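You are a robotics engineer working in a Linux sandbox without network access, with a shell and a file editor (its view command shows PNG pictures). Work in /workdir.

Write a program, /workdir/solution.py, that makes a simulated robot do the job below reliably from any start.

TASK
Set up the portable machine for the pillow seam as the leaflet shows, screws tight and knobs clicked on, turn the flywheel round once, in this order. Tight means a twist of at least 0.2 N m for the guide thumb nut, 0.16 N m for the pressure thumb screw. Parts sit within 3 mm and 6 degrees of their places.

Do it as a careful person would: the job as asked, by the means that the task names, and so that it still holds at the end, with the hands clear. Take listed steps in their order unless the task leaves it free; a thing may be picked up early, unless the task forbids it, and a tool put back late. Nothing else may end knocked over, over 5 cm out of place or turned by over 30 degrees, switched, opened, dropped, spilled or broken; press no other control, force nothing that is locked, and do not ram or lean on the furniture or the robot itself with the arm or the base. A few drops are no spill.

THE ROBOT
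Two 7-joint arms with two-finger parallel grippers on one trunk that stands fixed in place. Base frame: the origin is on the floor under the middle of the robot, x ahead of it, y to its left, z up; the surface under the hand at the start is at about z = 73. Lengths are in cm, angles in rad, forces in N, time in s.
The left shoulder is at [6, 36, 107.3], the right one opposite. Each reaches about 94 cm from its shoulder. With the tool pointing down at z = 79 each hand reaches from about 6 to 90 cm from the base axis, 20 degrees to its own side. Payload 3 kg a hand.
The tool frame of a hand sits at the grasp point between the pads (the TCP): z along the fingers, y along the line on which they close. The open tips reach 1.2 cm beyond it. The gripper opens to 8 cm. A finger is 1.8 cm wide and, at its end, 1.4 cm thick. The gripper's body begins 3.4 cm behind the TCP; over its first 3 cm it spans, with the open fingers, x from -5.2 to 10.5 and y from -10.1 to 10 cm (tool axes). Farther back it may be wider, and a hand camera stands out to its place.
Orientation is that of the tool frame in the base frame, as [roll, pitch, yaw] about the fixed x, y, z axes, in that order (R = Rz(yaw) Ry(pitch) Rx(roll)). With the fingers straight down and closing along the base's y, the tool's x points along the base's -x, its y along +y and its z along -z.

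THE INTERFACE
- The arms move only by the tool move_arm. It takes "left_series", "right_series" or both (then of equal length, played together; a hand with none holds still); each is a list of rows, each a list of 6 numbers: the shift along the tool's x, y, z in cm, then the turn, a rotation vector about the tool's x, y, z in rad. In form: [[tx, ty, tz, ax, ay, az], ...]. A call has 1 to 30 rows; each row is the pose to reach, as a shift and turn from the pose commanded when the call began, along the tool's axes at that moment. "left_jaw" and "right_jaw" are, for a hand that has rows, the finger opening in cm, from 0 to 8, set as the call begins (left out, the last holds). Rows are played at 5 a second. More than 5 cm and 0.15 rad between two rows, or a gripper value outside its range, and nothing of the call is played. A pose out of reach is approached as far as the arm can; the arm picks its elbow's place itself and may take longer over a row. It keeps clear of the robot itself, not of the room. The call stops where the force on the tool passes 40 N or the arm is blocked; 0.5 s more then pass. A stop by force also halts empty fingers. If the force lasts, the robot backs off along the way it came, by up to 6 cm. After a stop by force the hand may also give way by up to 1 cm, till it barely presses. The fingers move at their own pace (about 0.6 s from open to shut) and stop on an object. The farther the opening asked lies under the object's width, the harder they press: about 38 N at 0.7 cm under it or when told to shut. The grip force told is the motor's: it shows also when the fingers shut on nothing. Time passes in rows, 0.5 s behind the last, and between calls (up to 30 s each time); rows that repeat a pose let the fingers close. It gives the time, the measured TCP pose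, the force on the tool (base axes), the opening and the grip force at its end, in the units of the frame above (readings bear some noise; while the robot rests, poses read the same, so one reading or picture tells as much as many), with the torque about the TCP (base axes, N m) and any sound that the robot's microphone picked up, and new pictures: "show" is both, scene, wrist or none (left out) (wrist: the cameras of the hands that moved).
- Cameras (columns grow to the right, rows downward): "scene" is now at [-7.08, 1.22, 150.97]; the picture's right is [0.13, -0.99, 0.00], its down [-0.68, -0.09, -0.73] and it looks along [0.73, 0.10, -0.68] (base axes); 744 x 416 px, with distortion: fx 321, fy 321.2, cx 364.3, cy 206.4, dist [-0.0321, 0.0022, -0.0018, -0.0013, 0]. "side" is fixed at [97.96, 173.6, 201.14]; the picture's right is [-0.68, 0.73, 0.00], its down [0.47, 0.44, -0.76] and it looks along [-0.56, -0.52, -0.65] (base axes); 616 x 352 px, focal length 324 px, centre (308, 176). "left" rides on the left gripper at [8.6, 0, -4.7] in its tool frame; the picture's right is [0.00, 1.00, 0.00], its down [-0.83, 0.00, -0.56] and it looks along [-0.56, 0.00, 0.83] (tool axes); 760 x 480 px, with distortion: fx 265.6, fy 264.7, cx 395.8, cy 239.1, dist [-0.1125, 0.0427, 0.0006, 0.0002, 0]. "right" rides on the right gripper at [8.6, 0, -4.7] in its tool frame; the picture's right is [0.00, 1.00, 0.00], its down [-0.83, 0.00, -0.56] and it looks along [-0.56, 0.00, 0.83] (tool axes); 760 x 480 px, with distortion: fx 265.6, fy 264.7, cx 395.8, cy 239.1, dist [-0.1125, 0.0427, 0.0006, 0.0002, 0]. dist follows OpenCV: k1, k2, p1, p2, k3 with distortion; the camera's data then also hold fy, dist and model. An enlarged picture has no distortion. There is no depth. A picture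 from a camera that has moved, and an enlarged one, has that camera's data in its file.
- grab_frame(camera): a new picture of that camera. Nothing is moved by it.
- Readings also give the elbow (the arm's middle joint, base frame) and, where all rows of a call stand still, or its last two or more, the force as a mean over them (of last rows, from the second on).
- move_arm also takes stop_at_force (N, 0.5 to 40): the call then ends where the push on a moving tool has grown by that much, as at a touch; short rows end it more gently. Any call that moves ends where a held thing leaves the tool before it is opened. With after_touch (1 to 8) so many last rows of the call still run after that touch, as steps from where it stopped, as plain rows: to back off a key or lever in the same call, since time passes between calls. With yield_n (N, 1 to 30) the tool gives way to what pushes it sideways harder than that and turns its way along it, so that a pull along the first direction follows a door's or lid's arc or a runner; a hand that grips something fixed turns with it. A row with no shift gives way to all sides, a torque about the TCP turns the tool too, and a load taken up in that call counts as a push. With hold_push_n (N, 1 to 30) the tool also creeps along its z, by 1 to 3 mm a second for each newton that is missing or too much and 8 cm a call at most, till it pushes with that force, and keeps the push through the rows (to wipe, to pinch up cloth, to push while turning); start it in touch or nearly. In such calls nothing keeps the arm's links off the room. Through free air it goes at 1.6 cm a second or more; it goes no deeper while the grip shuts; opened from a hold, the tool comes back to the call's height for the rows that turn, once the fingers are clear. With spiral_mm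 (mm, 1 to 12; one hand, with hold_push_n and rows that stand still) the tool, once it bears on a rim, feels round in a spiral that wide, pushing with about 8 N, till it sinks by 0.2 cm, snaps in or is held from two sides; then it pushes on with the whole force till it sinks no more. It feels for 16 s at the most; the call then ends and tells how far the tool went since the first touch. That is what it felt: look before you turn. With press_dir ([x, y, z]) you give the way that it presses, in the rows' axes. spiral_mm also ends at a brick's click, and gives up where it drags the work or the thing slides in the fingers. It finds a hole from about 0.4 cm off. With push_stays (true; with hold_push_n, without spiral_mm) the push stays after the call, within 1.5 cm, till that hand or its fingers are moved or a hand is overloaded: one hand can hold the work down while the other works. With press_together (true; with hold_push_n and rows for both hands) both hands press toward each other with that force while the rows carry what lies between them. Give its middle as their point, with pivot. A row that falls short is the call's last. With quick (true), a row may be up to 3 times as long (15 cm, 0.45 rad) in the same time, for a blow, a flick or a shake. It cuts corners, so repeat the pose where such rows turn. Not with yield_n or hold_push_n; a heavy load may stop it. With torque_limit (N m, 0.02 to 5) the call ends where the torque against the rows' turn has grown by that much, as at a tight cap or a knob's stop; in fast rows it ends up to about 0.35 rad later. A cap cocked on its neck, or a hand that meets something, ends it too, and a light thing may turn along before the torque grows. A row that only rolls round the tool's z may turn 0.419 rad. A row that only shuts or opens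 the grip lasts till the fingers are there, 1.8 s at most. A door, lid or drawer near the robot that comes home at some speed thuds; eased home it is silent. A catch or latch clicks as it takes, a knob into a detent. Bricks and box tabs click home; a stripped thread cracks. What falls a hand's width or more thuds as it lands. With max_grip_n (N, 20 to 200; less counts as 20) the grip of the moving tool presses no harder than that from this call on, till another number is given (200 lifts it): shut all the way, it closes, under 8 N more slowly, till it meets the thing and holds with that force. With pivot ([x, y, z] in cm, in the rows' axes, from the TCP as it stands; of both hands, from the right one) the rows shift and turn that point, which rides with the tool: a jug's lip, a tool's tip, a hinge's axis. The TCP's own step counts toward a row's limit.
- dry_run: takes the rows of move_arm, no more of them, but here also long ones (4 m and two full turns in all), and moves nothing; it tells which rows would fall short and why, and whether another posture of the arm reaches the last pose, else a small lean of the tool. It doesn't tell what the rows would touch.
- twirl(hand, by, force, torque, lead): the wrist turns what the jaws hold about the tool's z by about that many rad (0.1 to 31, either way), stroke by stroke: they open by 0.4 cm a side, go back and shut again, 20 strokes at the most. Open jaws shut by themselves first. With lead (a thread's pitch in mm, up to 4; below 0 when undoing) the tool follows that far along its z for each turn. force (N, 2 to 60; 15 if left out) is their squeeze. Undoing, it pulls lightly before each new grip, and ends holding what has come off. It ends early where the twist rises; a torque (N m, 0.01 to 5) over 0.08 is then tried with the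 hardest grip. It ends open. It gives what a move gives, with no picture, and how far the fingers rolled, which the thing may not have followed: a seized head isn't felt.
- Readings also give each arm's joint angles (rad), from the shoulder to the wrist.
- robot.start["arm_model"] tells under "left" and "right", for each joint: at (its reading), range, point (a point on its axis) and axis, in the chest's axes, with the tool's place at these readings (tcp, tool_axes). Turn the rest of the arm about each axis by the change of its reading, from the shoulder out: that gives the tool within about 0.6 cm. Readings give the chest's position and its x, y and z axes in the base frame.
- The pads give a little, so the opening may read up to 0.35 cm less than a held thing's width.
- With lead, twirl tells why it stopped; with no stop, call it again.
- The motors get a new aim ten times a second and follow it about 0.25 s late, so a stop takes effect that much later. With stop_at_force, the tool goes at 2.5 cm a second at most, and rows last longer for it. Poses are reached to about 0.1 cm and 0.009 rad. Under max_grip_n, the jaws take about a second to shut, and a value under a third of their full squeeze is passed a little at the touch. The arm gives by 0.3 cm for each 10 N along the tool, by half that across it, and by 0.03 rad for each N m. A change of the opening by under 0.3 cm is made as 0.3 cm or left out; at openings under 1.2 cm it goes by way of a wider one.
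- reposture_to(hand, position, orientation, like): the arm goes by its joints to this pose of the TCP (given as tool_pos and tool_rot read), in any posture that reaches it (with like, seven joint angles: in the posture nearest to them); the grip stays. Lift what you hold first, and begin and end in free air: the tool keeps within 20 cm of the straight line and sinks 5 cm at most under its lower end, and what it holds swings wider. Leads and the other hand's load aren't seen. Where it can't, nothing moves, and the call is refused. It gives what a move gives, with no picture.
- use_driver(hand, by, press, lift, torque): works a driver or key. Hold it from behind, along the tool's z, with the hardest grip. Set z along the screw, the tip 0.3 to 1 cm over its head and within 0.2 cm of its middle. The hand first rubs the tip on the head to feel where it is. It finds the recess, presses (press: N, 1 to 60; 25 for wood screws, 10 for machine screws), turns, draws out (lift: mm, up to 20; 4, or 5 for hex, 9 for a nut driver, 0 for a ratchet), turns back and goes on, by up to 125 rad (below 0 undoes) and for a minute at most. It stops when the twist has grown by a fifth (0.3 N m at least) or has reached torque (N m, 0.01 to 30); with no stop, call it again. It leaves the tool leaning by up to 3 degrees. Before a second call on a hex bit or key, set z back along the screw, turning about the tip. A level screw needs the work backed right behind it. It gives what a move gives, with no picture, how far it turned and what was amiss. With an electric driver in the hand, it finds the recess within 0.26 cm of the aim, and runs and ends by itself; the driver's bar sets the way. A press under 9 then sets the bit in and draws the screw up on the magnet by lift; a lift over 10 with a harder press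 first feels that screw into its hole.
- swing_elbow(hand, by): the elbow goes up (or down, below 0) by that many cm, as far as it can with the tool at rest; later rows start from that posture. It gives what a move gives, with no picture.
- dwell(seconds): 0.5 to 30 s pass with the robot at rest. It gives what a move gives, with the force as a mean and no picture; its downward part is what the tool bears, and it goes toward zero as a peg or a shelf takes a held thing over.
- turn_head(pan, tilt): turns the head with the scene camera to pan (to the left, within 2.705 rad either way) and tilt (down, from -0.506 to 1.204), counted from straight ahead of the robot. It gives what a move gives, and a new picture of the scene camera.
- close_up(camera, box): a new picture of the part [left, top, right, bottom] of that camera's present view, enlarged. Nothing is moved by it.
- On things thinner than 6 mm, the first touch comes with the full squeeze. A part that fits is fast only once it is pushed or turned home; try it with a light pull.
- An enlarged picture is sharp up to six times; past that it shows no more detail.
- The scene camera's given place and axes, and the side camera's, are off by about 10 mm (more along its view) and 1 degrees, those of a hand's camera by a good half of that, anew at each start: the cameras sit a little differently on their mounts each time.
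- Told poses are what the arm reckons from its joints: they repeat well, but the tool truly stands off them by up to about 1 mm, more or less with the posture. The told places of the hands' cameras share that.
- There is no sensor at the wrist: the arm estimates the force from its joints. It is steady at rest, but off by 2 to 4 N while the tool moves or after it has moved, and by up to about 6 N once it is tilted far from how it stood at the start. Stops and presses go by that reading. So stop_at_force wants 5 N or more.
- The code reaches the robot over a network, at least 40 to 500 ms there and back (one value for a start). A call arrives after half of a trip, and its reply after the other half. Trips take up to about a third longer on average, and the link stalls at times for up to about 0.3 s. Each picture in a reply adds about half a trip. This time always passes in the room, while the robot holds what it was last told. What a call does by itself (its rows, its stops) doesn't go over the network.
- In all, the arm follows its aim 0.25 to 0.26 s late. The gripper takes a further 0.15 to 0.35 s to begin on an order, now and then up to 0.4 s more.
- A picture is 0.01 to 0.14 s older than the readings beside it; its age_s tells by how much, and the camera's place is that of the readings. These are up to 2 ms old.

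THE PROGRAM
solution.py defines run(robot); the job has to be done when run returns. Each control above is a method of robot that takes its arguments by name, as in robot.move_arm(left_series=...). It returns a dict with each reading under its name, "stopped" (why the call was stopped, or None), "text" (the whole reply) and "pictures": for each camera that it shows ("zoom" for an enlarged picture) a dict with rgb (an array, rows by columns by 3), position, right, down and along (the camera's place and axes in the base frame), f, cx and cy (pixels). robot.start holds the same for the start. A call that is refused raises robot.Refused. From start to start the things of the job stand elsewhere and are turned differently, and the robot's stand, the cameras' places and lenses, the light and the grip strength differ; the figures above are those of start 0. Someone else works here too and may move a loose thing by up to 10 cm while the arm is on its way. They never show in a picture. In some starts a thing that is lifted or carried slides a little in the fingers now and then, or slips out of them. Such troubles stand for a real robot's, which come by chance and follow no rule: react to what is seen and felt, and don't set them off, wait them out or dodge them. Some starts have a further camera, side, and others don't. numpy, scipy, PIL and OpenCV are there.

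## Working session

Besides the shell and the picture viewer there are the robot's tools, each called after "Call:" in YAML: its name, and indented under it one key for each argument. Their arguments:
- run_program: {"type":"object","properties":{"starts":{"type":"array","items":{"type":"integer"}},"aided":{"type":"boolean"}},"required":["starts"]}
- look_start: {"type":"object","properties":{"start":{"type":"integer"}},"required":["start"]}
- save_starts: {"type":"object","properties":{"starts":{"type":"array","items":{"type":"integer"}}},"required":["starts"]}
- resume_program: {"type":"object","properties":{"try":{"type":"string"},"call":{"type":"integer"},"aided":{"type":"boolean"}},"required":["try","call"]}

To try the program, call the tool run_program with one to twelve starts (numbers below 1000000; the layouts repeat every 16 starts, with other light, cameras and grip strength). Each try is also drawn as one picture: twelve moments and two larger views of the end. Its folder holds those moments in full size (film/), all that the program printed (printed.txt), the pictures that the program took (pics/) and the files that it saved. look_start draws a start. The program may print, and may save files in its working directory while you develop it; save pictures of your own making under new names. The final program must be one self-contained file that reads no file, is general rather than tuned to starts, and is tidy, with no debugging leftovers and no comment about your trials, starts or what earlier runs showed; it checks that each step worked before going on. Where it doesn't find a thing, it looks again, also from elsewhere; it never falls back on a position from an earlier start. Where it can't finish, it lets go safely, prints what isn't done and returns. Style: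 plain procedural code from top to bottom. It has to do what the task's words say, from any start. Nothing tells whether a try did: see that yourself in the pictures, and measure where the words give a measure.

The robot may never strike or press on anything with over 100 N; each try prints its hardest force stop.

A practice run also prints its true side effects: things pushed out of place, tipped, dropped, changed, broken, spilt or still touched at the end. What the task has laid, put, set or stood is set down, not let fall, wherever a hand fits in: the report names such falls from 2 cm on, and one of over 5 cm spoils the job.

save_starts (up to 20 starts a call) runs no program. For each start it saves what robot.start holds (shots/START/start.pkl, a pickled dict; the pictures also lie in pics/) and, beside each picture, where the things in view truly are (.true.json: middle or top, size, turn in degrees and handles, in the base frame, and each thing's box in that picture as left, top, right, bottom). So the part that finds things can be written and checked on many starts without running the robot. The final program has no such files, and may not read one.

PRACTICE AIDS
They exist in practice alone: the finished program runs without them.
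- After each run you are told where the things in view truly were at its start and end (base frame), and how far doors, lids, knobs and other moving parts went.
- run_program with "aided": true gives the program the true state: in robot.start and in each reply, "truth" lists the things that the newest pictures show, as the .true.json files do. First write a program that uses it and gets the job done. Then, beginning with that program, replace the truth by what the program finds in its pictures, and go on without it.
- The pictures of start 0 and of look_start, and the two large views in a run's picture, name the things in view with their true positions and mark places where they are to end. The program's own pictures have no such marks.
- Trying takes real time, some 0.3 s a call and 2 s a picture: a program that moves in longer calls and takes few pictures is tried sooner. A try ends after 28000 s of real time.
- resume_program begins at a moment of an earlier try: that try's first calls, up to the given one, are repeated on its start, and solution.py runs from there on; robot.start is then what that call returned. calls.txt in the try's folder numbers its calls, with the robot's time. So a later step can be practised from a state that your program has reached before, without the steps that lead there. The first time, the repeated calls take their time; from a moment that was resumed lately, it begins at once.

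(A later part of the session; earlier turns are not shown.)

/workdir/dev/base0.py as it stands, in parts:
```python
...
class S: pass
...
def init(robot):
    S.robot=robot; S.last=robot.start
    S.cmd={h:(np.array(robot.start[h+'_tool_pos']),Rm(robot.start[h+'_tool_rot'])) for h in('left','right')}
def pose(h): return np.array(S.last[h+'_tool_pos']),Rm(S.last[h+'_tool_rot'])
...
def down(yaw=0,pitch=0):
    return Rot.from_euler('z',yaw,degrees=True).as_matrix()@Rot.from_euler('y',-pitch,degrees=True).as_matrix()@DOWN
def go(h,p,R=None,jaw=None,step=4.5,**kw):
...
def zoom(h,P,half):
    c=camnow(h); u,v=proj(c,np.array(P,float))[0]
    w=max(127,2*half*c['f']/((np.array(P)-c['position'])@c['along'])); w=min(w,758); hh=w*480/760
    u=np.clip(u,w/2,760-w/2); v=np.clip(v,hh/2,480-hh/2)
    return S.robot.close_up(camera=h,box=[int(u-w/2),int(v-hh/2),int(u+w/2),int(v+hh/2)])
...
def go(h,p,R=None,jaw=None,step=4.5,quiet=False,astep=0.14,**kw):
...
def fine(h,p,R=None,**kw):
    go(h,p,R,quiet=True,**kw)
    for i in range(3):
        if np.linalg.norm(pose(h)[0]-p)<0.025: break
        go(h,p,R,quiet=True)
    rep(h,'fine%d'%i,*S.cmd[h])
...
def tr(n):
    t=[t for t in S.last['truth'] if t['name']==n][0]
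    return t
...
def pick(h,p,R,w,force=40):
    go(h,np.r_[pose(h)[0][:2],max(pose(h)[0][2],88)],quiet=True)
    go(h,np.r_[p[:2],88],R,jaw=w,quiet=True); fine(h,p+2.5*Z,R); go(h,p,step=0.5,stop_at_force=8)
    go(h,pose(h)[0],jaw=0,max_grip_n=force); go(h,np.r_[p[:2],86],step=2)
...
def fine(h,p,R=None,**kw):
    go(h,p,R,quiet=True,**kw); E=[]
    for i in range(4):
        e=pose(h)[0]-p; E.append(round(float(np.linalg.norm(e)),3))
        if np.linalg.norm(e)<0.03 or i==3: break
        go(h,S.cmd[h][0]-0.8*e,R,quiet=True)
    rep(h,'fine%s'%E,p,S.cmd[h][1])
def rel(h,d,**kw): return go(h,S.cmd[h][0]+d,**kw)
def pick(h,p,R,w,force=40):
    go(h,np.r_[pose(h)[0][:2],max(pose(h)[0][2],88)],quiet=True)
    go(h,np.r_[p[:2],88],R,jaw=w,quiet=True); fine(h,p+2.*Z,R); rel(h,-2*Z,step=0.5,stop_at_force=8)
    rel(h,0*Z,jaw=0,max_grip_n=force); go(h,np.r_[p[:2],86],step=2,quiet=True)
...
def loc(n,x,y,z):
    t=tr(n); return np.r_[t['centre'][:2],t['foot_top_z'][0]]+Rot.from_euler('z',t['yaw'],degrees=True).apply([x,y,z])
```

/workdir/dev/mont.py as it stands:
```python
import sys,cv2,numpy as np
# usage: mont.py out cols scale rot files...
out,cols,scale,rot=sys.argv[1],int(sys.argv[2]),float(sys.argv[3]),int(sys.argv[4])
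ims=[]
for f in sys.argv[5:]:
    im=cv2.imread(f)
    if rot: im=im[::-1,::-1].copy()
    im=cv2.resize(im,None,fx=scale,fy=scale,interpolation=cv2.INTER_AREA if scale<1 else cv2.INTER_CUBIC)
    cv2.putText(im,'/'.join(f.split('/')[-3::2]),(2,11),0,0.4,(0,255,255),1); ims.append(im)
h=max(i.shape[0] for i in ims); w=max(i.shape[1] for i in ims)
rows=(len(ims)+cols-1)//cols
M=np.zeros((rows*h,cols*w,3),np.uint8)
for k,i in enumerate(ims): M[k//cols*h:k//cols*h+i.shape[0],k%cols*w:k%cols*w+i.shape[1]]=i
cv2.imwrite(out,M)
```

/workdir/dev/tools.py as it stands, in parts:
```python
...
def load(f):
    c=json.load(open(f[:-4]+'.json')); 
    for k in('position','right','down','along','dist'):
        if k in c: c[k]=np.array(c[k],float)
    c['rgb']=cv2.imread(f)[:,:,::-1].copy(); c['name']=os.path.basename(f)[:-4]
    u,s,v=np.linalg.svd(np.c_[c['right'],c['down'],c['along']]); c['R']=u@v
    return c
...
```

```bash
cd /workdir && python3 - <<'E'
import json,pickle,glob,numpy as np
ab={'portable machine':'M','bobbin case':'case','wound bobbin':'bob','throat plate':'plate','bobbin cover':'cov','half-inch edge guide':'guide','guide thumb nut':'nut','bed extension':'ext','width knob':'wk','tension knob':'tk','pressure thumb screw':'scr','spare bobbin':'spare','spool holder pin':'pin','spool felt':'felt','top spool':'spool','spool cap':'cap'}
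for s in range(16):
    th={}
    for f in glob.glob(f'shots/{s}/pics/*.true.json'):
        for t in json.load(open(f))['things']: th[t['name']]=t
    d=pickle.load(open(f'shots/{s}/start.pkl','rb'))
    print(s,'L',np.round(d['left_tool_pos']),'R',np.round(d['right_tool_pos']),'chest',d['chest position'],np.round(d['chest axes'][0],3),'side' in d['pictures'])
    print('   '+'; '.join('%s %.0f,%.0f,%.1f y%d%s'%(ab.get(n,n),t['centre'][0],t['centre'][1],t['foot_top_z'][0],t['yaw'],' t%d'%t['tilt'] if t['tilt']>2 else '') for n,t in th.items()))
E
```

```text
0 L [ 44.  38. 106.] R [ 61.  -5. 111.] chest [-0.0, -0.01, 107.28] [1. 0. 0.] True
   M 63,28,73.0 y1; case 52,43,73.7 y-90; bob 56,50,73.7 y9; plate 61,44,74.5 y-90; cov 52,55,73.7 y-90; guide 73,44,73.7 y-90; ext 69,54,73.7 y-90; felt 67,-14,74.5 y-90; spool 53,-24,73.7 y144; spare 55,-19,73.7 y-5; nut 46,42,72.7 y92 t27; scr 83,-22,73.0 y113; tk 66,-2,73.0 y170; wk 76,-17,73.7 y-126; pin 63,-22,72.5 y-148 t99; cap 52,-15,73.7 y59
1 L [ 64.  18. 110.] R [ 64. -29. 110.] chest [-0.02, 0.0, 107.29] [1. 0. 0.] True
   M 71,-3,73.0 y179; case 57,23,73.7 y-90; bob 75,28,73.7 y35; plate 66,24,74.5 y-90; cov 57,35,73.7 y-90; guide 88,20,73.0 y-162; ext 74,34,73.7 y-90; felt 72,-34,74.5 y-90; spool 74,-40,73.7 y3; spare 75,-47,73.0 y73; nut 64,33,73.7 y37; scr 88,-36,73.0 y-93; tk 69,-24,73.0 y-76; wk 86,-25,73.0 y-168; pin 68,-44,73.3 y-135 t94; cap 57,-36,73.7 y-82
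2 L [ 61.  29. 108.] R [ 66. -19. 112.] chest [-0.02, 0.01, 107.28] [1. 0. 0.] True
   M 67,-1,73.0 y96; case 47,28,73.7 y-90; bob 44,32,73.7 y-10; plate 56,28,74.5 y-90; cov 47,40,73.7 y-90; guide 68,29,73.7 y-90; ext 64,39,73.7 y-90; felt 62,-28,74.5 y-90; spool 52,-36,73.7 y-171; spare 46,-40,73.7 y141; nut 60,34,73.7 y82; scr 71,-30,73.7 y145; tk 50,-32,73.7 y86; wk 76,-37,73.0 y102; pin 56,-38,72.8 y176 t99; cap 43,-18,73.0 y-31
3 L [ 45.  39. 108.] R [ 48.  -2. 112.] chest [0.0, 0.01, 107.3] [1. 0. 0.] True
   M 64,16,73.0 y116; case 46,41,73.7 y94; bob 44,50,73.7 y50; plate 56,44,74.5 y-90; cov 47,55,73.7 y-90; guide 68,44,73.7 y-90; ext 64,53,73.7 y93; felt 62,-14,74.5 y-90; spool 57,-21,73.7 y-124; spare 62,-18,73.7 y179; nut 52,54,73.7 y-90; scr 77,-15,73.0 y-150; tk 49,-16,73.7 y-132; wk 67,-19,73.7 y78; pin 62,-22,73.7 y-90; cap 54,-15,73.7 y-102
4 L [ 56.  41. 115.] R [ 55. -10. 113.] chest [0.01, 0.0, 107.31] [1. 0. 0.] True
   M 65,14,73.0 y44; case 52,38,73.7 y-90; bob 53,43,73.7 y88; plate 61,38,74.5 y-90; cov 52,50,73.7 y-90; guide 73,39,73.7 y-90; ext 69,49,73.7 y-90; felt 67,-18,74.5 y-90; spool 60,-24,73.7 y138; spare 49,-27,73.7 y-165; nut 57,47,73.7 y113; scr 81,-9,73.0 y-27; tk 53,-22,73.7 y-146; wk 81,-26,73.0 y-113; pin 67,-23,72.8 y117 t99; cap 59,-16,73.7 y105
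5 L [ 58.  23. 112.] R [ 52. -19. 113.] chest [0.01, 0.0, 107.3] [1. 0. 0.] True
   M 73,8,73.0 y-88; case 55,36,73.7 y-136; bob 65,39,73.7 y174; plate 66,34,74.5 y-90; cov 55,45,73.7 y-173; guide 78,34,73.7 y-150; ext 74,44,73.7 y-90; felt 72,-24,74.5 y-90; spool 61,-33,73.7 y126; spare 55,-34,73.7 y-105; nut 62,44,73.7 y-90; scr 85,-20,73.0 y141; tk 70,-14,73.0 y140; wk 85,-33,73.0 y-107; pin 76,-30,72.8 y-65 t99; cap 58,-12,73.0 y128
6 L [ 56.  26. 107.] R [ 53. -21. 111.] chest [0.0, 0.01, 107.28] [1. 0. 0.] True
   M 69,1,73.0 y53; case 57,28,73.7 y-90; bob 57,34,73.7 y-90; plate 66,28,74.5 y-90; cov 57,40,73.7 y-90; guide 78,28,73.7 y132; ext 74,39,73.7 y-90; felt 72,-28,74.5 y-90; spool 65,-35,73.7 y163; spare 52,-42,73.0 y116; nut 62,37,73.7 y22; scr 77,-34,73.7 y-18; tk 57,-28,73.7 y-90; wk 86,-26,73.0 y-16; pin 58,-40,73.0 y-109 t82; cap 66,-28,73.7 y-21
7 L [ 48.  30. 115.] R [ 66. -18. 105.] chest [0.0, -0.01, 107.31] [1. 0. 0.] True
   M 60,9,73.0 y-167; case 47,38,73.7 y-90; bob 47,44,73.7 y-90; plate 56,38,74.5 y-90; cov 47,50,73.7 y-90; guide 68,39,73.7 y-90; ext 64,49,73.7 y-90; felt 62,-18,74.5 y-90; spool 59,-27,73.7 y89; spare 58,-33,73.0 y-94; nut 53,45,73.7 y-54; scr 76,-27,73.0 y-140; tk 58,-8,73.0 y0; wk 71,-20,73.7 y149; pin 64,-26,72.8 y144 t99; cap 48,-20,73.7 y-61
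8 L [ 52.  14. 111.] R [ 47. -33. 106.] chest [0.0, -0.01, 107.3] [1. 0. 0.] True
   M 70,0,73.0 y-126; case 57,28,73.7 y-90; bob 57,34,73.7 y-90; plate 66,28,74.5 y-90; cov 57,40,73.7 y-90; guide 78,29,73.7 y-90; ext 74,39,73.7 y-90; felt 72,-28,74.5 y-90; spool 59,-35,73.7 y42; spare 59,-43,73.0 y-107; nut 62,38,73.7 y-90; scr 79,-36,73.7 y-90; tk 70,-22,73.0 y99; wk 86,-29,73.0 y111; pin 75,-34,72.8 y49 t99; cap 64,-30,73.7 y-160
9 L [ 52.  23. 112.] R [ 59. -13. 108.] chest [0.01, -0.0, 107.31] [1. 0. 0.] True
   M 77,11,73.0 y171; case 61,33,73.7 y-89; bob 62,39,73.7 y85; plate 70,34,74.5 y-89; cov 61,44,73.7 y-89; guide 82,34,73.7 y-89; ext 78,44,73.7 y-89; felt 77,-24,74.5 y-90; spool 69,-32,73.7 y-90; spare 62,-32,73.7 y-90; nut 66,44,73.7 y-89; scr 84,-26,73.7 y-165; tk 59,-13,73.0 y-95; wk 91,-19,73.0 y-50; pin 75,-29,72.8 y9 t99; cap 76,-15,73.0 y-92
10 L [ 51.  25. 105.] R [ 50. -17. 108.] chest [-0.0, -0.01, 107.3] [1. 0. 0.] True
   M 59,1,73.0 y-8; case 47,28,73.7 y-90; bob 50,34,73.7 y-108; plate 56,28,74.5 y-90; cov 47,40,73.7 y-90; guide 82,20,73.0 y-67; ext 64,39,73.7 y-90; felt 63,-29,74.5 y-91; spool 53,-39,73.7 y126; spare 48,-37,73.7 y-91; nut 52,38,73.7 y-90; scr 77,-38,73.0 y163; tk 48,-22,73.0 y-9; wk 74,-20,73.0 y-58; pin 62,-39,72.5 y-82 t99; cap 49,-16,73.0 y37
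11 L [ 62.  20. 106.] R [ 51. -24. 107.] chest [0.01, -0.01, 107.3] [1. 0. 0.] True
   M 68,7,73.0 y-86; case 53,35,73.7 y8; bob 46,28,73.0 y-107; plate 61,34,74.5 y-90; cov 52,45,73.7 y-90; guide 73,34,73.7 y-90; ext 70,43,73.7 y-87; felt 67,-24,74.5 y-90; spool 56,-30,73.7 y179; spare 65,-33,73.7 y6; nut 53,40,73.7 y92; scr 71,-30,73.7 y-125; tk 55,-12,73.0 y167; wk 83,-24,73.0 y21; pin 73,-34,72.8 y-174 t99; cap 52,-24,73.7 y-54
12 L [ 51.  38. 115.] R [ 53. -10. 107.] chest [-0.01, 0.01, 107.29] [1. 0. 0.] True
   M 65,18,73.0 y147; case 51,43,73.7 y-89; bob 62,49,73.7 y32; plate 61,44,74.5 y-89; cov 51,55,73.7 y-89; guide 72,44,73.7 y-89; ext 68,54,73.7 y-89; felt 67,-14,74.5 y-90; spool 58,-19,73.7 y28; spare 69,-22,73.7 y-7; nut 57,54,73.7 y-89; scr 74,-22,73.7 y-90; tk 52,-17,73.7 y139; wk 80,-6,73.0 y112; pin 63,-19,72.8 y3 t99; cap 47,-4,73.0 y-118
13 L [ 65.  20. 105.] R [ 59. -32. 114.] chest [0.0, -0.0, 107.3] [1. 0. 0.] True
   M 53,-5,73.0 y128; case 42,21,73.7 y-105; bob 47,16,73.0 y-7; plate 51,24,74.5 y-90; cov 49,30,73.7 y-100; guide 65,25,73.7 y-46; ext 59,34,73.7 y-90; felt 57,-34,74.5 y-90; spool 50,-44,73.7 y86; spare 36,-40,73.0 y-92; nut 42,30,73.7 y128; scr 72,-31,73.0 y-146; tk 42,-34,73.7 y-90; wk 65,-32,73.7 y-10; pin 42,-42,72.5 y104 t99; cap 52,-35,73.7 y-13
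14 L [ 45.  37. 109.] R [ 55. -10. 108.] chest [-0.01, 0.01, 107.31] [1. 0. 0.] True
   M 60,16,73.0 y-7; case 47,41,73.7 y-83; bob 56,48,73.7 y-178; plate 56,43,74.5 y-83; cov 45,46,73.7 y85; guide 78,36,73.0 y-149; ext 63,54,73.7 y-83; felt 62,-14,74.5 y-90; spool 45,-20,73.7 y157; spare 50,-20,73.7 y-62; nut 51,52,73.7 y-83; scr 69,-22,73.7 y-90; tk 58,-5,73.0 y90; wk 75,-10,73.0 y161; pin 64,-18,72.8 y-2 t99; cap 44,-2,73.0 y-164
15 L [ 63.  30. 108.] R [ 52. -12. 110.] chest [0.0, 0.02, 107.31] [1. 0. 0.] True
   M 63,8,73.0 y0; case 52,38,73.7 y-90; bob 60,31,73.0 y-72; plate 61,38,74.5 y-90; cov 52,50,73.7 y-90; guide 73,39,73.7 y-90; ext 69,49,73.7 y-90; felt 67,-18,74.5 y-90; spool 61,-26,73.7 y-168; spare 49,-27,73.7 y169; nut 58,48,73.7 y-90; scr 72,-23,73.7 y42; tk 59,-8,73.0 y74; wk 80,-16,73.0 y-101; pin 74,-26,72.4 y74 t99; cap 52,-20,73.7 y81
```

```bash
cd /workdir && python3 dev/mont.py pics/a.png 2 0.9 0 runs/002_start0/pics/00[1345]_zoom.png; python3 dev/mont.py pics/b.png 4 0.5 1 runs/005_start5/pics/0{03,08,12,17,21,26,31,37,42,48,56}_left.png runs/006_start5/pics/0{02,11,19,28}_left.png runs/006_start5/pics/039_right.png
```

```text
(no output)
```

View /workdir/pics/a.png

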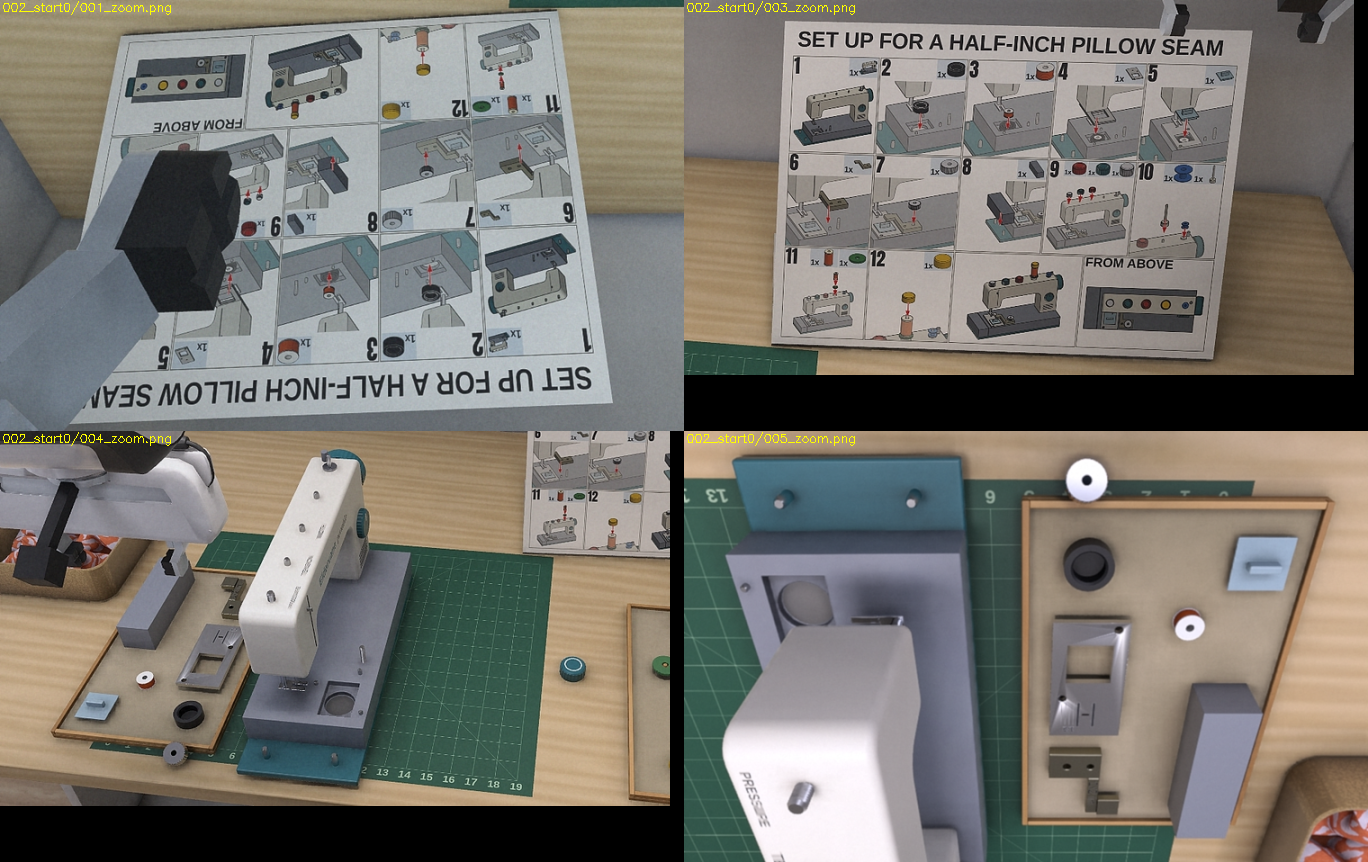

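View /workdir/pics/b.png

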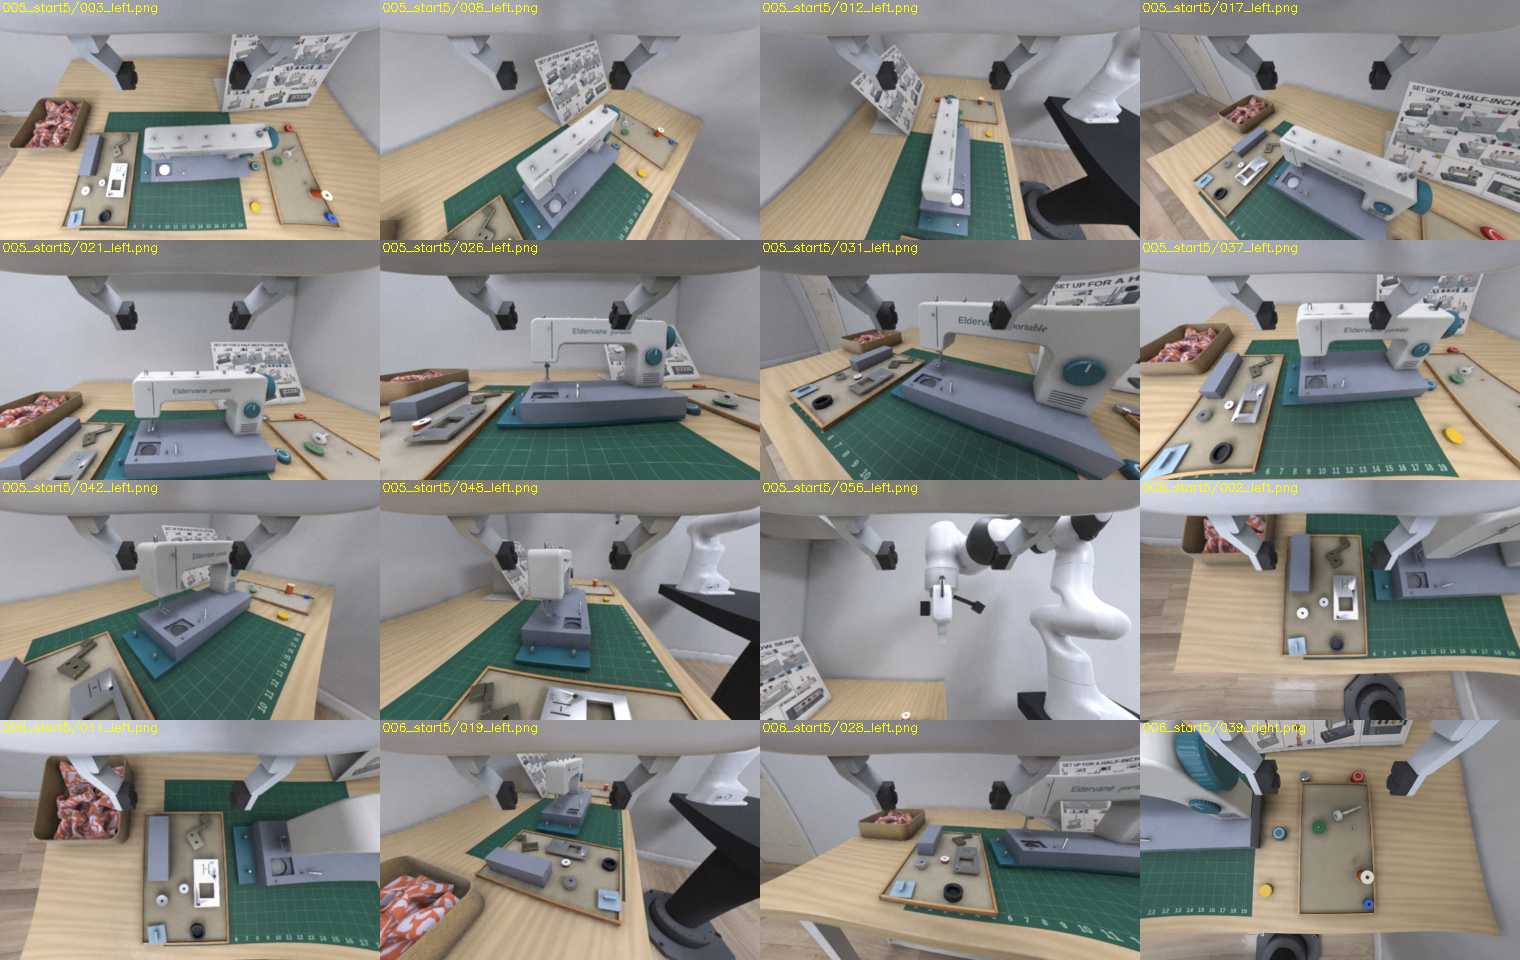

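```bash
cd /workdir && cat dev/base0.py > solution.py && cat >> solution.py <<'E'
def MM(x,y,z): return loc('portable machine',x,y,z)
def show(n):
    t=tr(n); m=tr('portable machine')
    print('   TRUE',n,t['centre'],np.round(Rot.from_euler('z',-m['yaw'],degrees=True).apply(np.array(t['centre'])-MM(0,0,0)),2),t['yaw'],t['tilt'],t['foot_top_z'],'M',m['centre'],m['yaw'],m['tilt'],{k:v for k,v in t.items() if k not in('name','centre','size','yaw','tilt','foot_top_z','box')} or '')
def run(robot):
    init(robot); h='left'
    go('right',[50,-35,108],down(0),quiet=True)
    m=tr('portable machine'); show('portable machine')
    y0=m['yaw']-180
    go(h,MM(4.5,2,32),down(y0),jaw=8,quiet=True); fine(h,MM(4.5,2,23)); rel(h,-4.7*Z,step=1,stop_at_force=10)
    rel(h,0*Z,jaw=0); rel(h,3*Z,step=.5); show('portable machine')
    c0=MM(0,0,0); c1=np.array([59,11,73.]); z=S.cmd[h][0][2]
    for k in range(1,5):
        a=m['yaw']+(270-m['yaw'])*k/4; c=c0+(c1-c0)*k/4
        p=c+Rot.from_euler('z',a,degrees=True).apply([4.5,2,0]); p[2]=z
        go(h,p,down(a-180),astep=.08,quiet=True)
    rel(h,-3*Z,step=.4); show('portable machine'); rel(h,0*Z,jaw=8); rel(h,12*Z); show('portable machine')
    go(h,[48,42,108],down(0),quiet=True)
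    h='right'; R=down(45)
    for n,X,off in(('width knob',1.74,0),('tension knob',-4.155,.15)):
        pick(h,loc(n,0,0,0.3+1.2),down(0),4.6); show(n)
        rel(h,14*Z,quiet=True); go(h,MM(X,2.0,27),R,quiet=True); fine(h,MM(X+off,2.0,23.6)); show(n)
        zoom(h,MM(X,2,22),3.5)
        rel(h,-2*Z,stop_at_force=6,step=0.1); show(n)
        if off:
            S.last=robot.move_arm(right_series=[[0]*6]*3,hold_push_n=10,spiral_mm=4); print(S.last['text']); S.cmd[h]=(pose(h)[0],R); show(n)
        rel(h,-2*Z,stop_at_force=32,step=0.1); show(n); print(S.last['text'])
        rel(h,0*Z,jaw=4.6); rel(h,5*Z,quiet=True); show(n); zoom(h,MM(X,2,22),3.5)
        go(h,[55,-20,101],down(0),quiet=True)
    n='pressure thumb screw'
    pick(h,loc(n,0,0,0.5+1.2),down(0,0),4.); show(n)
    go(h,[72,-15,101],quiet=True); go(h,MM(-9.9,2.0,28),R,quiet=True); fine(h,MM(-9.9,2.0,24)); show(n); zoom(h,MM(-9.9,2,22),3.5)
    rel(h,-2*Z,stop_at_force=8,step=0.1); show(n)
    for i in range(3):
        S.last=robot.twirl(hand=h,by=6.28 if i==0 else 25,torque=0.25,lead=1.25); print(S.last['text']); show(n)
    S.cmd[h]=pose(h)
    rel(h,5*Z,jaw=4.); show(n)
E
```

```text
(no output)
```

Call:
run_program:
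  starts: [3]
  aided: true

```text
start 3: the program ran to its end; ended at 130 s after 76 calls; force stops 1, the hardest at 65 N; side effects: none; picture: runs/013_start3/film.png
truly, at the start (base frame, cm): portable machine middle [64.1, 16.4, 84.2], turned 116.0 degrees; bobbin case middle [46.3, 40.8, 74.4], turned 94.0 degrees; wound bobbin middle [44.4, 50.0, 74.3], turned 50.0 degrees; throat plate middle [56.3, 43.5, 74.7], turned -90.0 degrees; bobbin cover middle [46.8, 54.7, 74.5], turned -90.0 degrees; half-inch edge guide middle [67.6, 44.0, 74.3], turned -90.0 degrees; bed extension middle [63.7, 52.7, 75.6], turned 93.0 degrees; spool felt middle [61.8, -13.5, 74.7], turned -90.0 degrees; top spool middle [57.4, -20.8, 75.9], turned -124.0 degrees; spare bobbin middle [62.2, -17.9, 74.3], turned 179.0 degrees; guide thumb nut middle [52.5, 53.5, 74.4], turned -90.0 degrees; pressure thumb screw middle [76.8, -14.7, 73.8], turned -150.0 degrees; tension knob middle [48.6, -15.8, 74.5], turned -132.0 degrees; width knob middle [67.2, -18.8, 74.5], turned 78.0 degrees; spool holder pin middle [61.8, -21.5, 77.1], turned -90.0 degrees; spool cap middle [54.5, -14.9, 74.3], turned -102.0 degrees
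truly, at the end (base frame, cm): portable machine middle [59.0, 11.0, 84.2], turned -90.0 degrees; bobbin case middle [46.3, 40.8, 74.4], turned 94.0 degrees; wound bobbin middle [44.4, 50.0, 74.3], turned 50.0 degrees; throat plate middle [56.3, 43.5, 74.7], turned -90.0 degrees; bobbin cover middle [46.8, 54.7, 74.5], turned -90.0 degrees; half-inch edge guide middle [67.6, 44.0, 74.3], turned -90.0 degrees; bed extension middle [63.7, 52.7, 75.6], turned 93.0 degrees; spool felt middle [61.8, -13.5, 74.7], turned -90.0 degrees; top spool middle [57.4, -20.8, 75.9], turned -124.0 degrees; spare bobbin middle [62.2, -17.9, 74.3], turned 179.0 degrees; guide thumb nut middle [52.5, 53.5, 74.4], turned -90.0 degrees; pressure thumb screw middle [76.8, -14.7, 73.8], turned -150.0 degrees; tension knob middle [60.9, 15.1, 94.3], turned -88.0 degrees; width knob middle [60.9, 9.1, 94.4], turned 122.0 degrees; spool holder pin middle [61.8, -21.5, 77.1], turned -90.0 degrees; spool cap middle [54.5, -14.9, 74.3], turned -102.0 degrees
d hold nothing
   TRUE pressure thumb screw [76.8, -14.7, 73.8] [25.7 17.8  0.8] -150.0 0 [73.0, 74.7] M [59.0, 11.0, 84.2] -90.0 0 
time: 126.5
left_tool_pos: [47.97, 41.95, 107.91]
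left_tool_rot: [-3.14, 0.002, -3.138]
left_ft_force: [1.7, 0.3, -1.8]
left_mean force: [1.64, 0.25, -1.75]
left_ft_torque: [-0.06, 0.11, 0.2]
left_grip_width: 8.0
left_gripper_force: 0.0
left_joint angles: [0.337, -0.422, -0.443, 2.447, -0.197, 1.087, 0.024]
left_elbow: [1.29, 41.38, 139.19]
right_tool_pos: [61.03, 20.96, 95.85]
right_tool_rot: [-3.14, 0.033, -2.368]
right_ft_force: [-1.1, 0.7, 0.2]
right_mean force: [-1.08, 0.64, 0.27]
right_ft_torque: [0.09, -0.12, 0.19]
right_grip_width: 0.0
right_gripper_force: 21.1
right_joint angles: [0.738, 0.956, 0.127, 0.895, -0.112, 1.262, 0.07]
right_elbow: [27.89, -14.71, 118.81]
chest position: [-0.01, -0.01, 107.3]
chest axes: [[1.0, 0.0, 0.0], [0.0, 1.0, 0.0], [0.0, 0.0, 1.0]]
head pan, tilt: [0.162, 0.761]
stops so far: 4, the hardest at 65 N
fingers rolled: 0.0
strokes: 0
stopped: the jaws are shut, and hold nothing
   TRUE pressure thumb screw [76.8, -14.7, 73.8] [25.7 17.8  0.8] -150.0 0 [73.0, 74.7] M [59.0, 11.0, 84.2] -90.0 0 
time: 128.7
left_tool_pos: [47.97, 41.95, 107.9]
left_tool_rot: [-3.14, 0.002, -3.138]
left_ft_force: [1.6, 0.3, -1.8]
left_mean force: [1.63, 0.26, -1.74]
left_ft_torque: [-0.05, 0.1, 0.2]
left_grip_width: 8.0
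left_gripper_force: 0.0
left_joint angles: [0.337, -0.422, -0.443, 2.447, -0.197, 1.087, 0.024]
left_elbow: [1.29, 41.38, 139.19]
right_tool_pos: [61.03, 20.96, 95.85]
right_tool_rot: [-3.14, 0.033, -2.368]
right_ft_force: [-1.1, 0.7, 0.4]
right_mean force: [-1.09, 0.66, 0.28]
right_ft_torque: [0.07, -0.13, 0.21]
right_grip_width: 0.0
right_gripper_force: 20.3
right_joint angles: [0.738, 0.956, 0.127, 0.895, -0.112, 1.262, 0.07]
right_elbow: [27.89, -14.71, 118.81]
chest position: [-0.01, -0.01, 107.3]
chest axes: [[1.0, 0.0, 0.0], [0.0, 1.0, 0.0], [0.0, 0.0, 1.0]]
head pan, tilt: [0.162, 0.761]
stops so far: 4, the hardest at 65 N
fingers rolled: 0.0
strokes: 0
stopped: the jaws are shut, and hold nothing
   TRUE pressure thumb screw [76.8, -14.7, 73.8] [25.7 17.8  0.8] -150.0 0 [73.0, 74.7] M [59.0, 11.0, 84.2] -90.0 0 
go [ 60.95  20.92 100.83] err [-0.08 -0.04 -0.02] [0. 0. 0.] F [-0.4, 0.7, -0.9] [-0.05, -0.12, -0.13] w 4.0 0.1  {'stops so far': '4, the hardest at 65 N'}
   TRUE pressure thumb screw [76.8, -14.7, 73.8] [25.7 17.8  0.8] -150.0 0 [73.0, 74.7] M [59.0, 11.0, 84.2] -90.0 0
```

```bash
cd /workdir && grep -v -E '^(left_|right_|chest|head|time|stops so)' runs/013_start3/printed.txt | cut -c1-260 | head -60; python3 dev/mont.py pics/a.png 3 0.6 1 runs/013_start3/pics/*zoom.png
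```

```text
   TRUE portable machine [64.1, 16.4, 84.2] [ 0.   0.  11.2] 116.0 0 [73.0, 95.4] M [64.1, 16.4, 84.2] 116.0 0 
fine[0.035, 0.028] [60.31 19.57 95.98] err [-0.02  0.   -0.02] [ 0.1 -0.   0.3] F [0.2, -1.1, -1.0] [0.17, 0.0, 0.13] w 8.0 0.0  
go [60.32 19.55 91.23] err [-0.01 -0.03 -0.05] [ 0.1 -0.   0.3] F [1.4, -0.2, -0.4] [0.0, 0.09, 0.17] w 8.0 0.1  
go [60.38 19.6  91.26] err [ 0.05  0.02 -0.02] [-0.   0.  -0.2] F [7.0, -0.9, -1.7] [0.39, 0.15, 0.44] w 6.21 30.3  
go [60.31 19.49 94.25] err [-0.02 -0.09 -0.03] [-0.2  0.3 -0.2] F [1.9, 0.2, -25.8] [0.07, 0.4, 0.0] w 6.21 30.7  
   TRUE portable machine [64.0, 16.2, 87.2] [ 0.   0.  11.3] 116.0 0 [75.9, 98.5] M [64.0, 16.2, 87.2] 116.0 0 
go [60.92  6.48 91.33] err [-0.08 -0.02  0.05] [ 0.3  0.1 -0. ] F [0.6, -0.3, -23.2] [-0.18, -0.34, 0.05] w 6.21 30.7  
   TRUE portable machine [59.0, 11.1, 84.2] [ 0.   0.  11.2] -90.0 0 [73.0, 95.4] M [59.0, 11.1, 84.2] -90.0 0 
go [60.95  6.49 91.37] err [-0.05 -0.01  0.09] [-0.2  0.1  0.1] F [0.9, 1.2, -2.0] [-0.04, 0.06, 0.08] w 8.0 0.1  
go [ 61.03   6.43 103.24] err [ 0.03 -0.07 -0.04] [-0.2  0.1 -0. ] F [1.2, -0.3, -1.2] [0.06, 0.08, 0.15] w 8.0 0.0  
   TRUE portable machine [59.0, 11.1, 84.2] [ 0.   0.  11.2] -90.0 0 [73.0, 95.4] M [59.0, 11.1, 84.2] -90.0 0 
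fine[0.014] [ 67.21 -18.79  77.2 ] err [0.01 0.01 0.  ] [-0.  0. -0.] F [-1.6, 0.9, 1.3] [0.03, -0.18, 0.07] w 4.61 0.0  
go [ 67.22 -18.82  75.25] err [ 0.02 -0.02  0.05] [-0.  0. -0.] F [-1.0, 0.9, 0.0] [-0.13, -0.14, 0.04] w 4.61 0.1  
go [ 67.21 -18.81  75.25] err [ 0.01 -0.01  0.05] [-0.  0. -0.] F [-0.9, 0.9, 0.0] [-0.14, -0.13, 0.05] w 3.06 30.0  
   TRUE width knob [67.2, -18.8, 85.3] [29.9  8.2 12.3] 78.0 0 [84.5, 86.1] M [59.0, 11.1, 84.2] -90.0 0 
fine[0.081, 0.06, 0.065, 0.071] [60.97  9.4  96.65] err [-0.03  0.04  0.05] [ 0.2  0.1 -0.3] F [-1.4, -2.0, 0.3] [0.39, -0.28, -0.06] w 3.06 30.7  
   TRUE width knob [61.0, 9.4, 95.9] [ 1.7  2.  22.9] 123.0 0 [95.1, 96.7] M [59.0, 11.1, 84.2] -90.0 0 
go [60.99  9.38 95.83] err [ 0.01 -0.04  1.21] [ 0.2  0.1 -0.3] F [-0.1, 0.6, -0.3] [0.11, -0.07, 0.11] w 3.06 29.8 stopped in row 14 (right hand): the force on the tool changed by as mu 
   TRUE width knob [61.0, 9.4, 95.1] [ 1.7  2.  22.1] 123.0 0 [94.3, 95.9] M [59.0, 11.1, 84.2] -90.0 0 
go [61.16  9.36 94.8 ] err [ 0.17 -0.02  0.97] [ 0.2  0.  -0.3] F [-1.4, -0.6, 0.0] [-0.15, 0.04, -0.11] w 3.06 30.0 stopped in row 20 (right hand): the force on the tool passed its limit {'stops so far': '1, the hardest at 65 N'}
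   TRUE width knob [60.9, 9.2, 94.5] [ 1.8  1.9 21.5] 121.0 4 [93.6, 95.4] M [59.0, 11.0, 84.2] -90.0 0 
right joints allow a turn about the tool's z of: [2.269, -3.84]
stopped in row 20 (right hand): the force on the tool passed its limit at 65 N (the readings are from after the stop); the commanded pose is now the measured one
go [61.15  9.37 94.77] err [-0.01  0.01 -0.03] [ 0.2 -0.2 -0.3] F [1.1, 0.4, 1.0] [0.04, 0.08, -0.11] w 4.56 0.0  {'stops so far': '1, the hardest at 65 N'}
   TRUE width knob [60.9, 9.1, 94.4] [ 1.9  1.9 21.4] 122.0 0 [93.6, 95.2] M [59.0, 11.0, 84.2] -90.0 0 
fine[0.251, 0.097, 0.092, 0.02] [ 48.6  -15.8   77.22] err [0.   0.   0.02] [ 0.3 -0.3 -0.3] F [1.0, 0.7, 0.2] [-0.14, 0.12, -0.1] w 4.56 0.0  {'stops so far': '1, the hardest at 65 N'}
go [ 48.6  -15.7   75.24] err [-0.07  0.22 -0.22] [ 0.3 -0.3 -0.3] F [-2.5, 0.4, 0.2] [-0.05, -0.36, -0.02] w 4.56 0.2  {'stops so far': '1, the hardest at 65 N'}
go [ 48.62 -15.75  75.22] err [-0.05  0.17 -0.24] [ 0.3 -0.3 -0.3] F [-2.3, 0.5, -0.3] [-0.07, -0.27, -0.02] w 3.06 30.1  {'stops so far': '1, the hardest at 65 N'}
   TRUE tension knob [48.4, -15.6, 85.0] [ 26.6 -10.6  12. ] -133.0 0 [84.2, 85.9] M [59.0, 11.0, 84.2] -90.0 0 
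fine[0.039, 0.021] [61.01 14.99 96.59] err [ 0.01 -0.02 -0.01] [ 0.3 -0.3 -0.1] F [-1.0, -0.6, -0.3] [0.12, -0.06, 0.01] w 3.06 30.1  {'stops so far': '1, the hardest at 65 N'}
   TRUE tension knob [61.0, 15.0, 95.9] [-4.   2.  22.9] -87.0 0 [95.1, 96.7] M [59.0, 11.0, 84.2] -90.0 0 
go [60.94 15.07 95.15] err [-0.04  0.05  0.53] [ 0.2 -0.2 -0.1] F [-2.7, 1.2, 1.5] [0.07, -0.29, 0.02] w 3.06 29.6 stopped in row 18 (right hand): the force on the tool changed by as mu {'stops so far': '1, the hardest at 65 N'}
   TRUE tension knob [60.9, 15.1, 94.4] [-4.1  1.9 21.4] -87.0 0 [93.6, 95.2] M [59.0, 11.0, 84.2] -90.0 0 
right joints allow a turn about the tool's z of: [2.269, -3.84]
the right tool went since the first touch: [-0.06, -0.05, 0.02]
stopped in row 3 (right hand): it sank and bears again, or is held from two sides; the commanded pose is now the measured one
   TRUE tension knob [60.9, 15.1, 94.4] [-4.1  1.9 21.4] -87.0 1 [93.6, 95.3] M [59.0, 11.0, 84.2] -90.0 0 
go [60.89 15.07 95.02] err [0.   0.03 1.86] [ 1.4 -1.1  0.2] F [-7.8, -6.0, 28.6] [-0.02, 0.08, 0.14] w 3.06 30.1  {'heard': 'snap', 'stops so far': '1, the hardest at 65 N'}
   TRUE tension knob [60.9, 15.1, 94.3] [-4.1  1.9 21.3] -88.0 0 [93.5, 95.1] M [59.0, 11.0, 84.2] -90.0 0 
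right joints allow a turn about the tool's z of: [2.269, -3.84]
heard: snap
go [60.89 15.06 95.02] err [0.   0.02 1.86] [ 1.4 -1.1  0.2] F [0.1, -0.3, -1.2] [0.08, 0.0, 0.1] w 4.66 0.1  {'stops so far': '1, the hardest at 65 N'}
   TRUE tension knob [60.9, 15.1, 94.3] [-4.1  1.9 21.3] -88.0 0 [93.5, 95.1] M [59.0, 11.0, 84.2] -90.0 0 
go [ 77.23 -14.65  76.84] err [0.43 0.05 0.14] [ 0.9 -0.8 -0.2] F [-0.4, -1.5, -1.6] [0.25, -0.06, 0.03] w 4.05 0.1 stopped in row 3 (right hand): the arm was blocked; the commanded pose {'the right forearm leant on something, up to 14 N': '', 'stops so far': 
go [ 77.01 -14.82  76.99] err [ 0.44 -0.27  0.69] [ 1.  -1.2 -0.5] F [-1.4, 0.5, -0.6] [0.04, -0.08, -0.14] w 4.05 0.0 stopped in row 1 (right hand): the arm was blocked (forearm on somethi {'the right forearm leant on something, up to 29 N': '', 'stops so far
fine[0.455, 0.321, 0.365, 0.378] [ 77.01 -14.82  76.99] err [ 0.21 -0.12  0.29] [ 1.  -1.2 -0.5] F [-1.4, 0.5, -0.6] [0.04, -0.08, -0.14] w 4.05 0.0 stopped in row 1 (right hand): the arm was blocked (forearm on somethi {'the right forearm leant on something, 
go [ 77.18 -14.92  76.84] err [ 0.17 -0.1   1.85] [ 1.1 -1.4 -0.6] F [-2.1, 0.2, 0.2] [-0.06, -0.13, -0.12] w 4.05 0.1 stopped in row 3 (right hand): the arm was blocked (forearm on somethi {'the right forearm leant on something, up to 28 N': '', 'stops so far
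go [ 77.23 -14.93  76.83] err [ 0.05 -0.01 -0.01] [ 1.1 -1.4 -0.7] F [-0.8, 0.3, 1.0] [-0.08, -0.01, -0.06] w 0.0 20.7  {'the right forearm leant on something, up to 17 N': '', 'stops so far': '4, the hardest at 65 N'}
   TRUE pressure thumb screw [76.8, -14.7, 73.8] [25.7 17.8  0.8] -150.0 0 [73.0, 74.7] M [59.0, 11.0, 84.2] -90.0 0 
fine[0.323, 0.175, 0.06, 0.062] [61.01 20.89 96.94] err [ 0.01 -0.01 -0.06] [ 1.3 -1.4 -0.7] F [0.0, -1.2, 0.7] [0.24, 0.03, 0.04] w 0.0 21.1  {'stops so far': '4, the hardest at 65 N'}
   TRUE pressure thumb screw [76.8, -14.7, 73.8] [25.7 17.8  0.8] -150.0 0 [73.0, 74.7] M [59.0, 11.0, 84.2] -90.0 0 
go [61.02 20.95 95.85] err [-0.06 -0.13  1.2 ] [ 1.3 -1.4 -0.7] F [-1.2, 0.2, 0.7] [0.08, -0.11, 0.2] w 0.0 20.7 stopped in row 17 (right hand): the force on the tool changed by as mu {'stops so far': '4, the hardest at 65 N'}
   TRUE pressure thumb screw [76.8, -14.7, 73.8] [25.7 17.8  0.8] -150.0 0 [73.0, 74.7] M [59.0, 11.0, 84.2] -90.0 0 
fingers rolled: 0.0
strokes: 0
stopped: the jaws are shut, and hold nothing
   TRUE pressure thumb screw [76.8, -14.7, 73.8] [25.7 17.8  0.8] -150.0 0 [73.0, 74.7] M [59.0, 11.0, 84.2] -90.0 0 
fingers rolled: 0.0
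strokes: 0
stopped: the jaws are shut, and hold nothing
```

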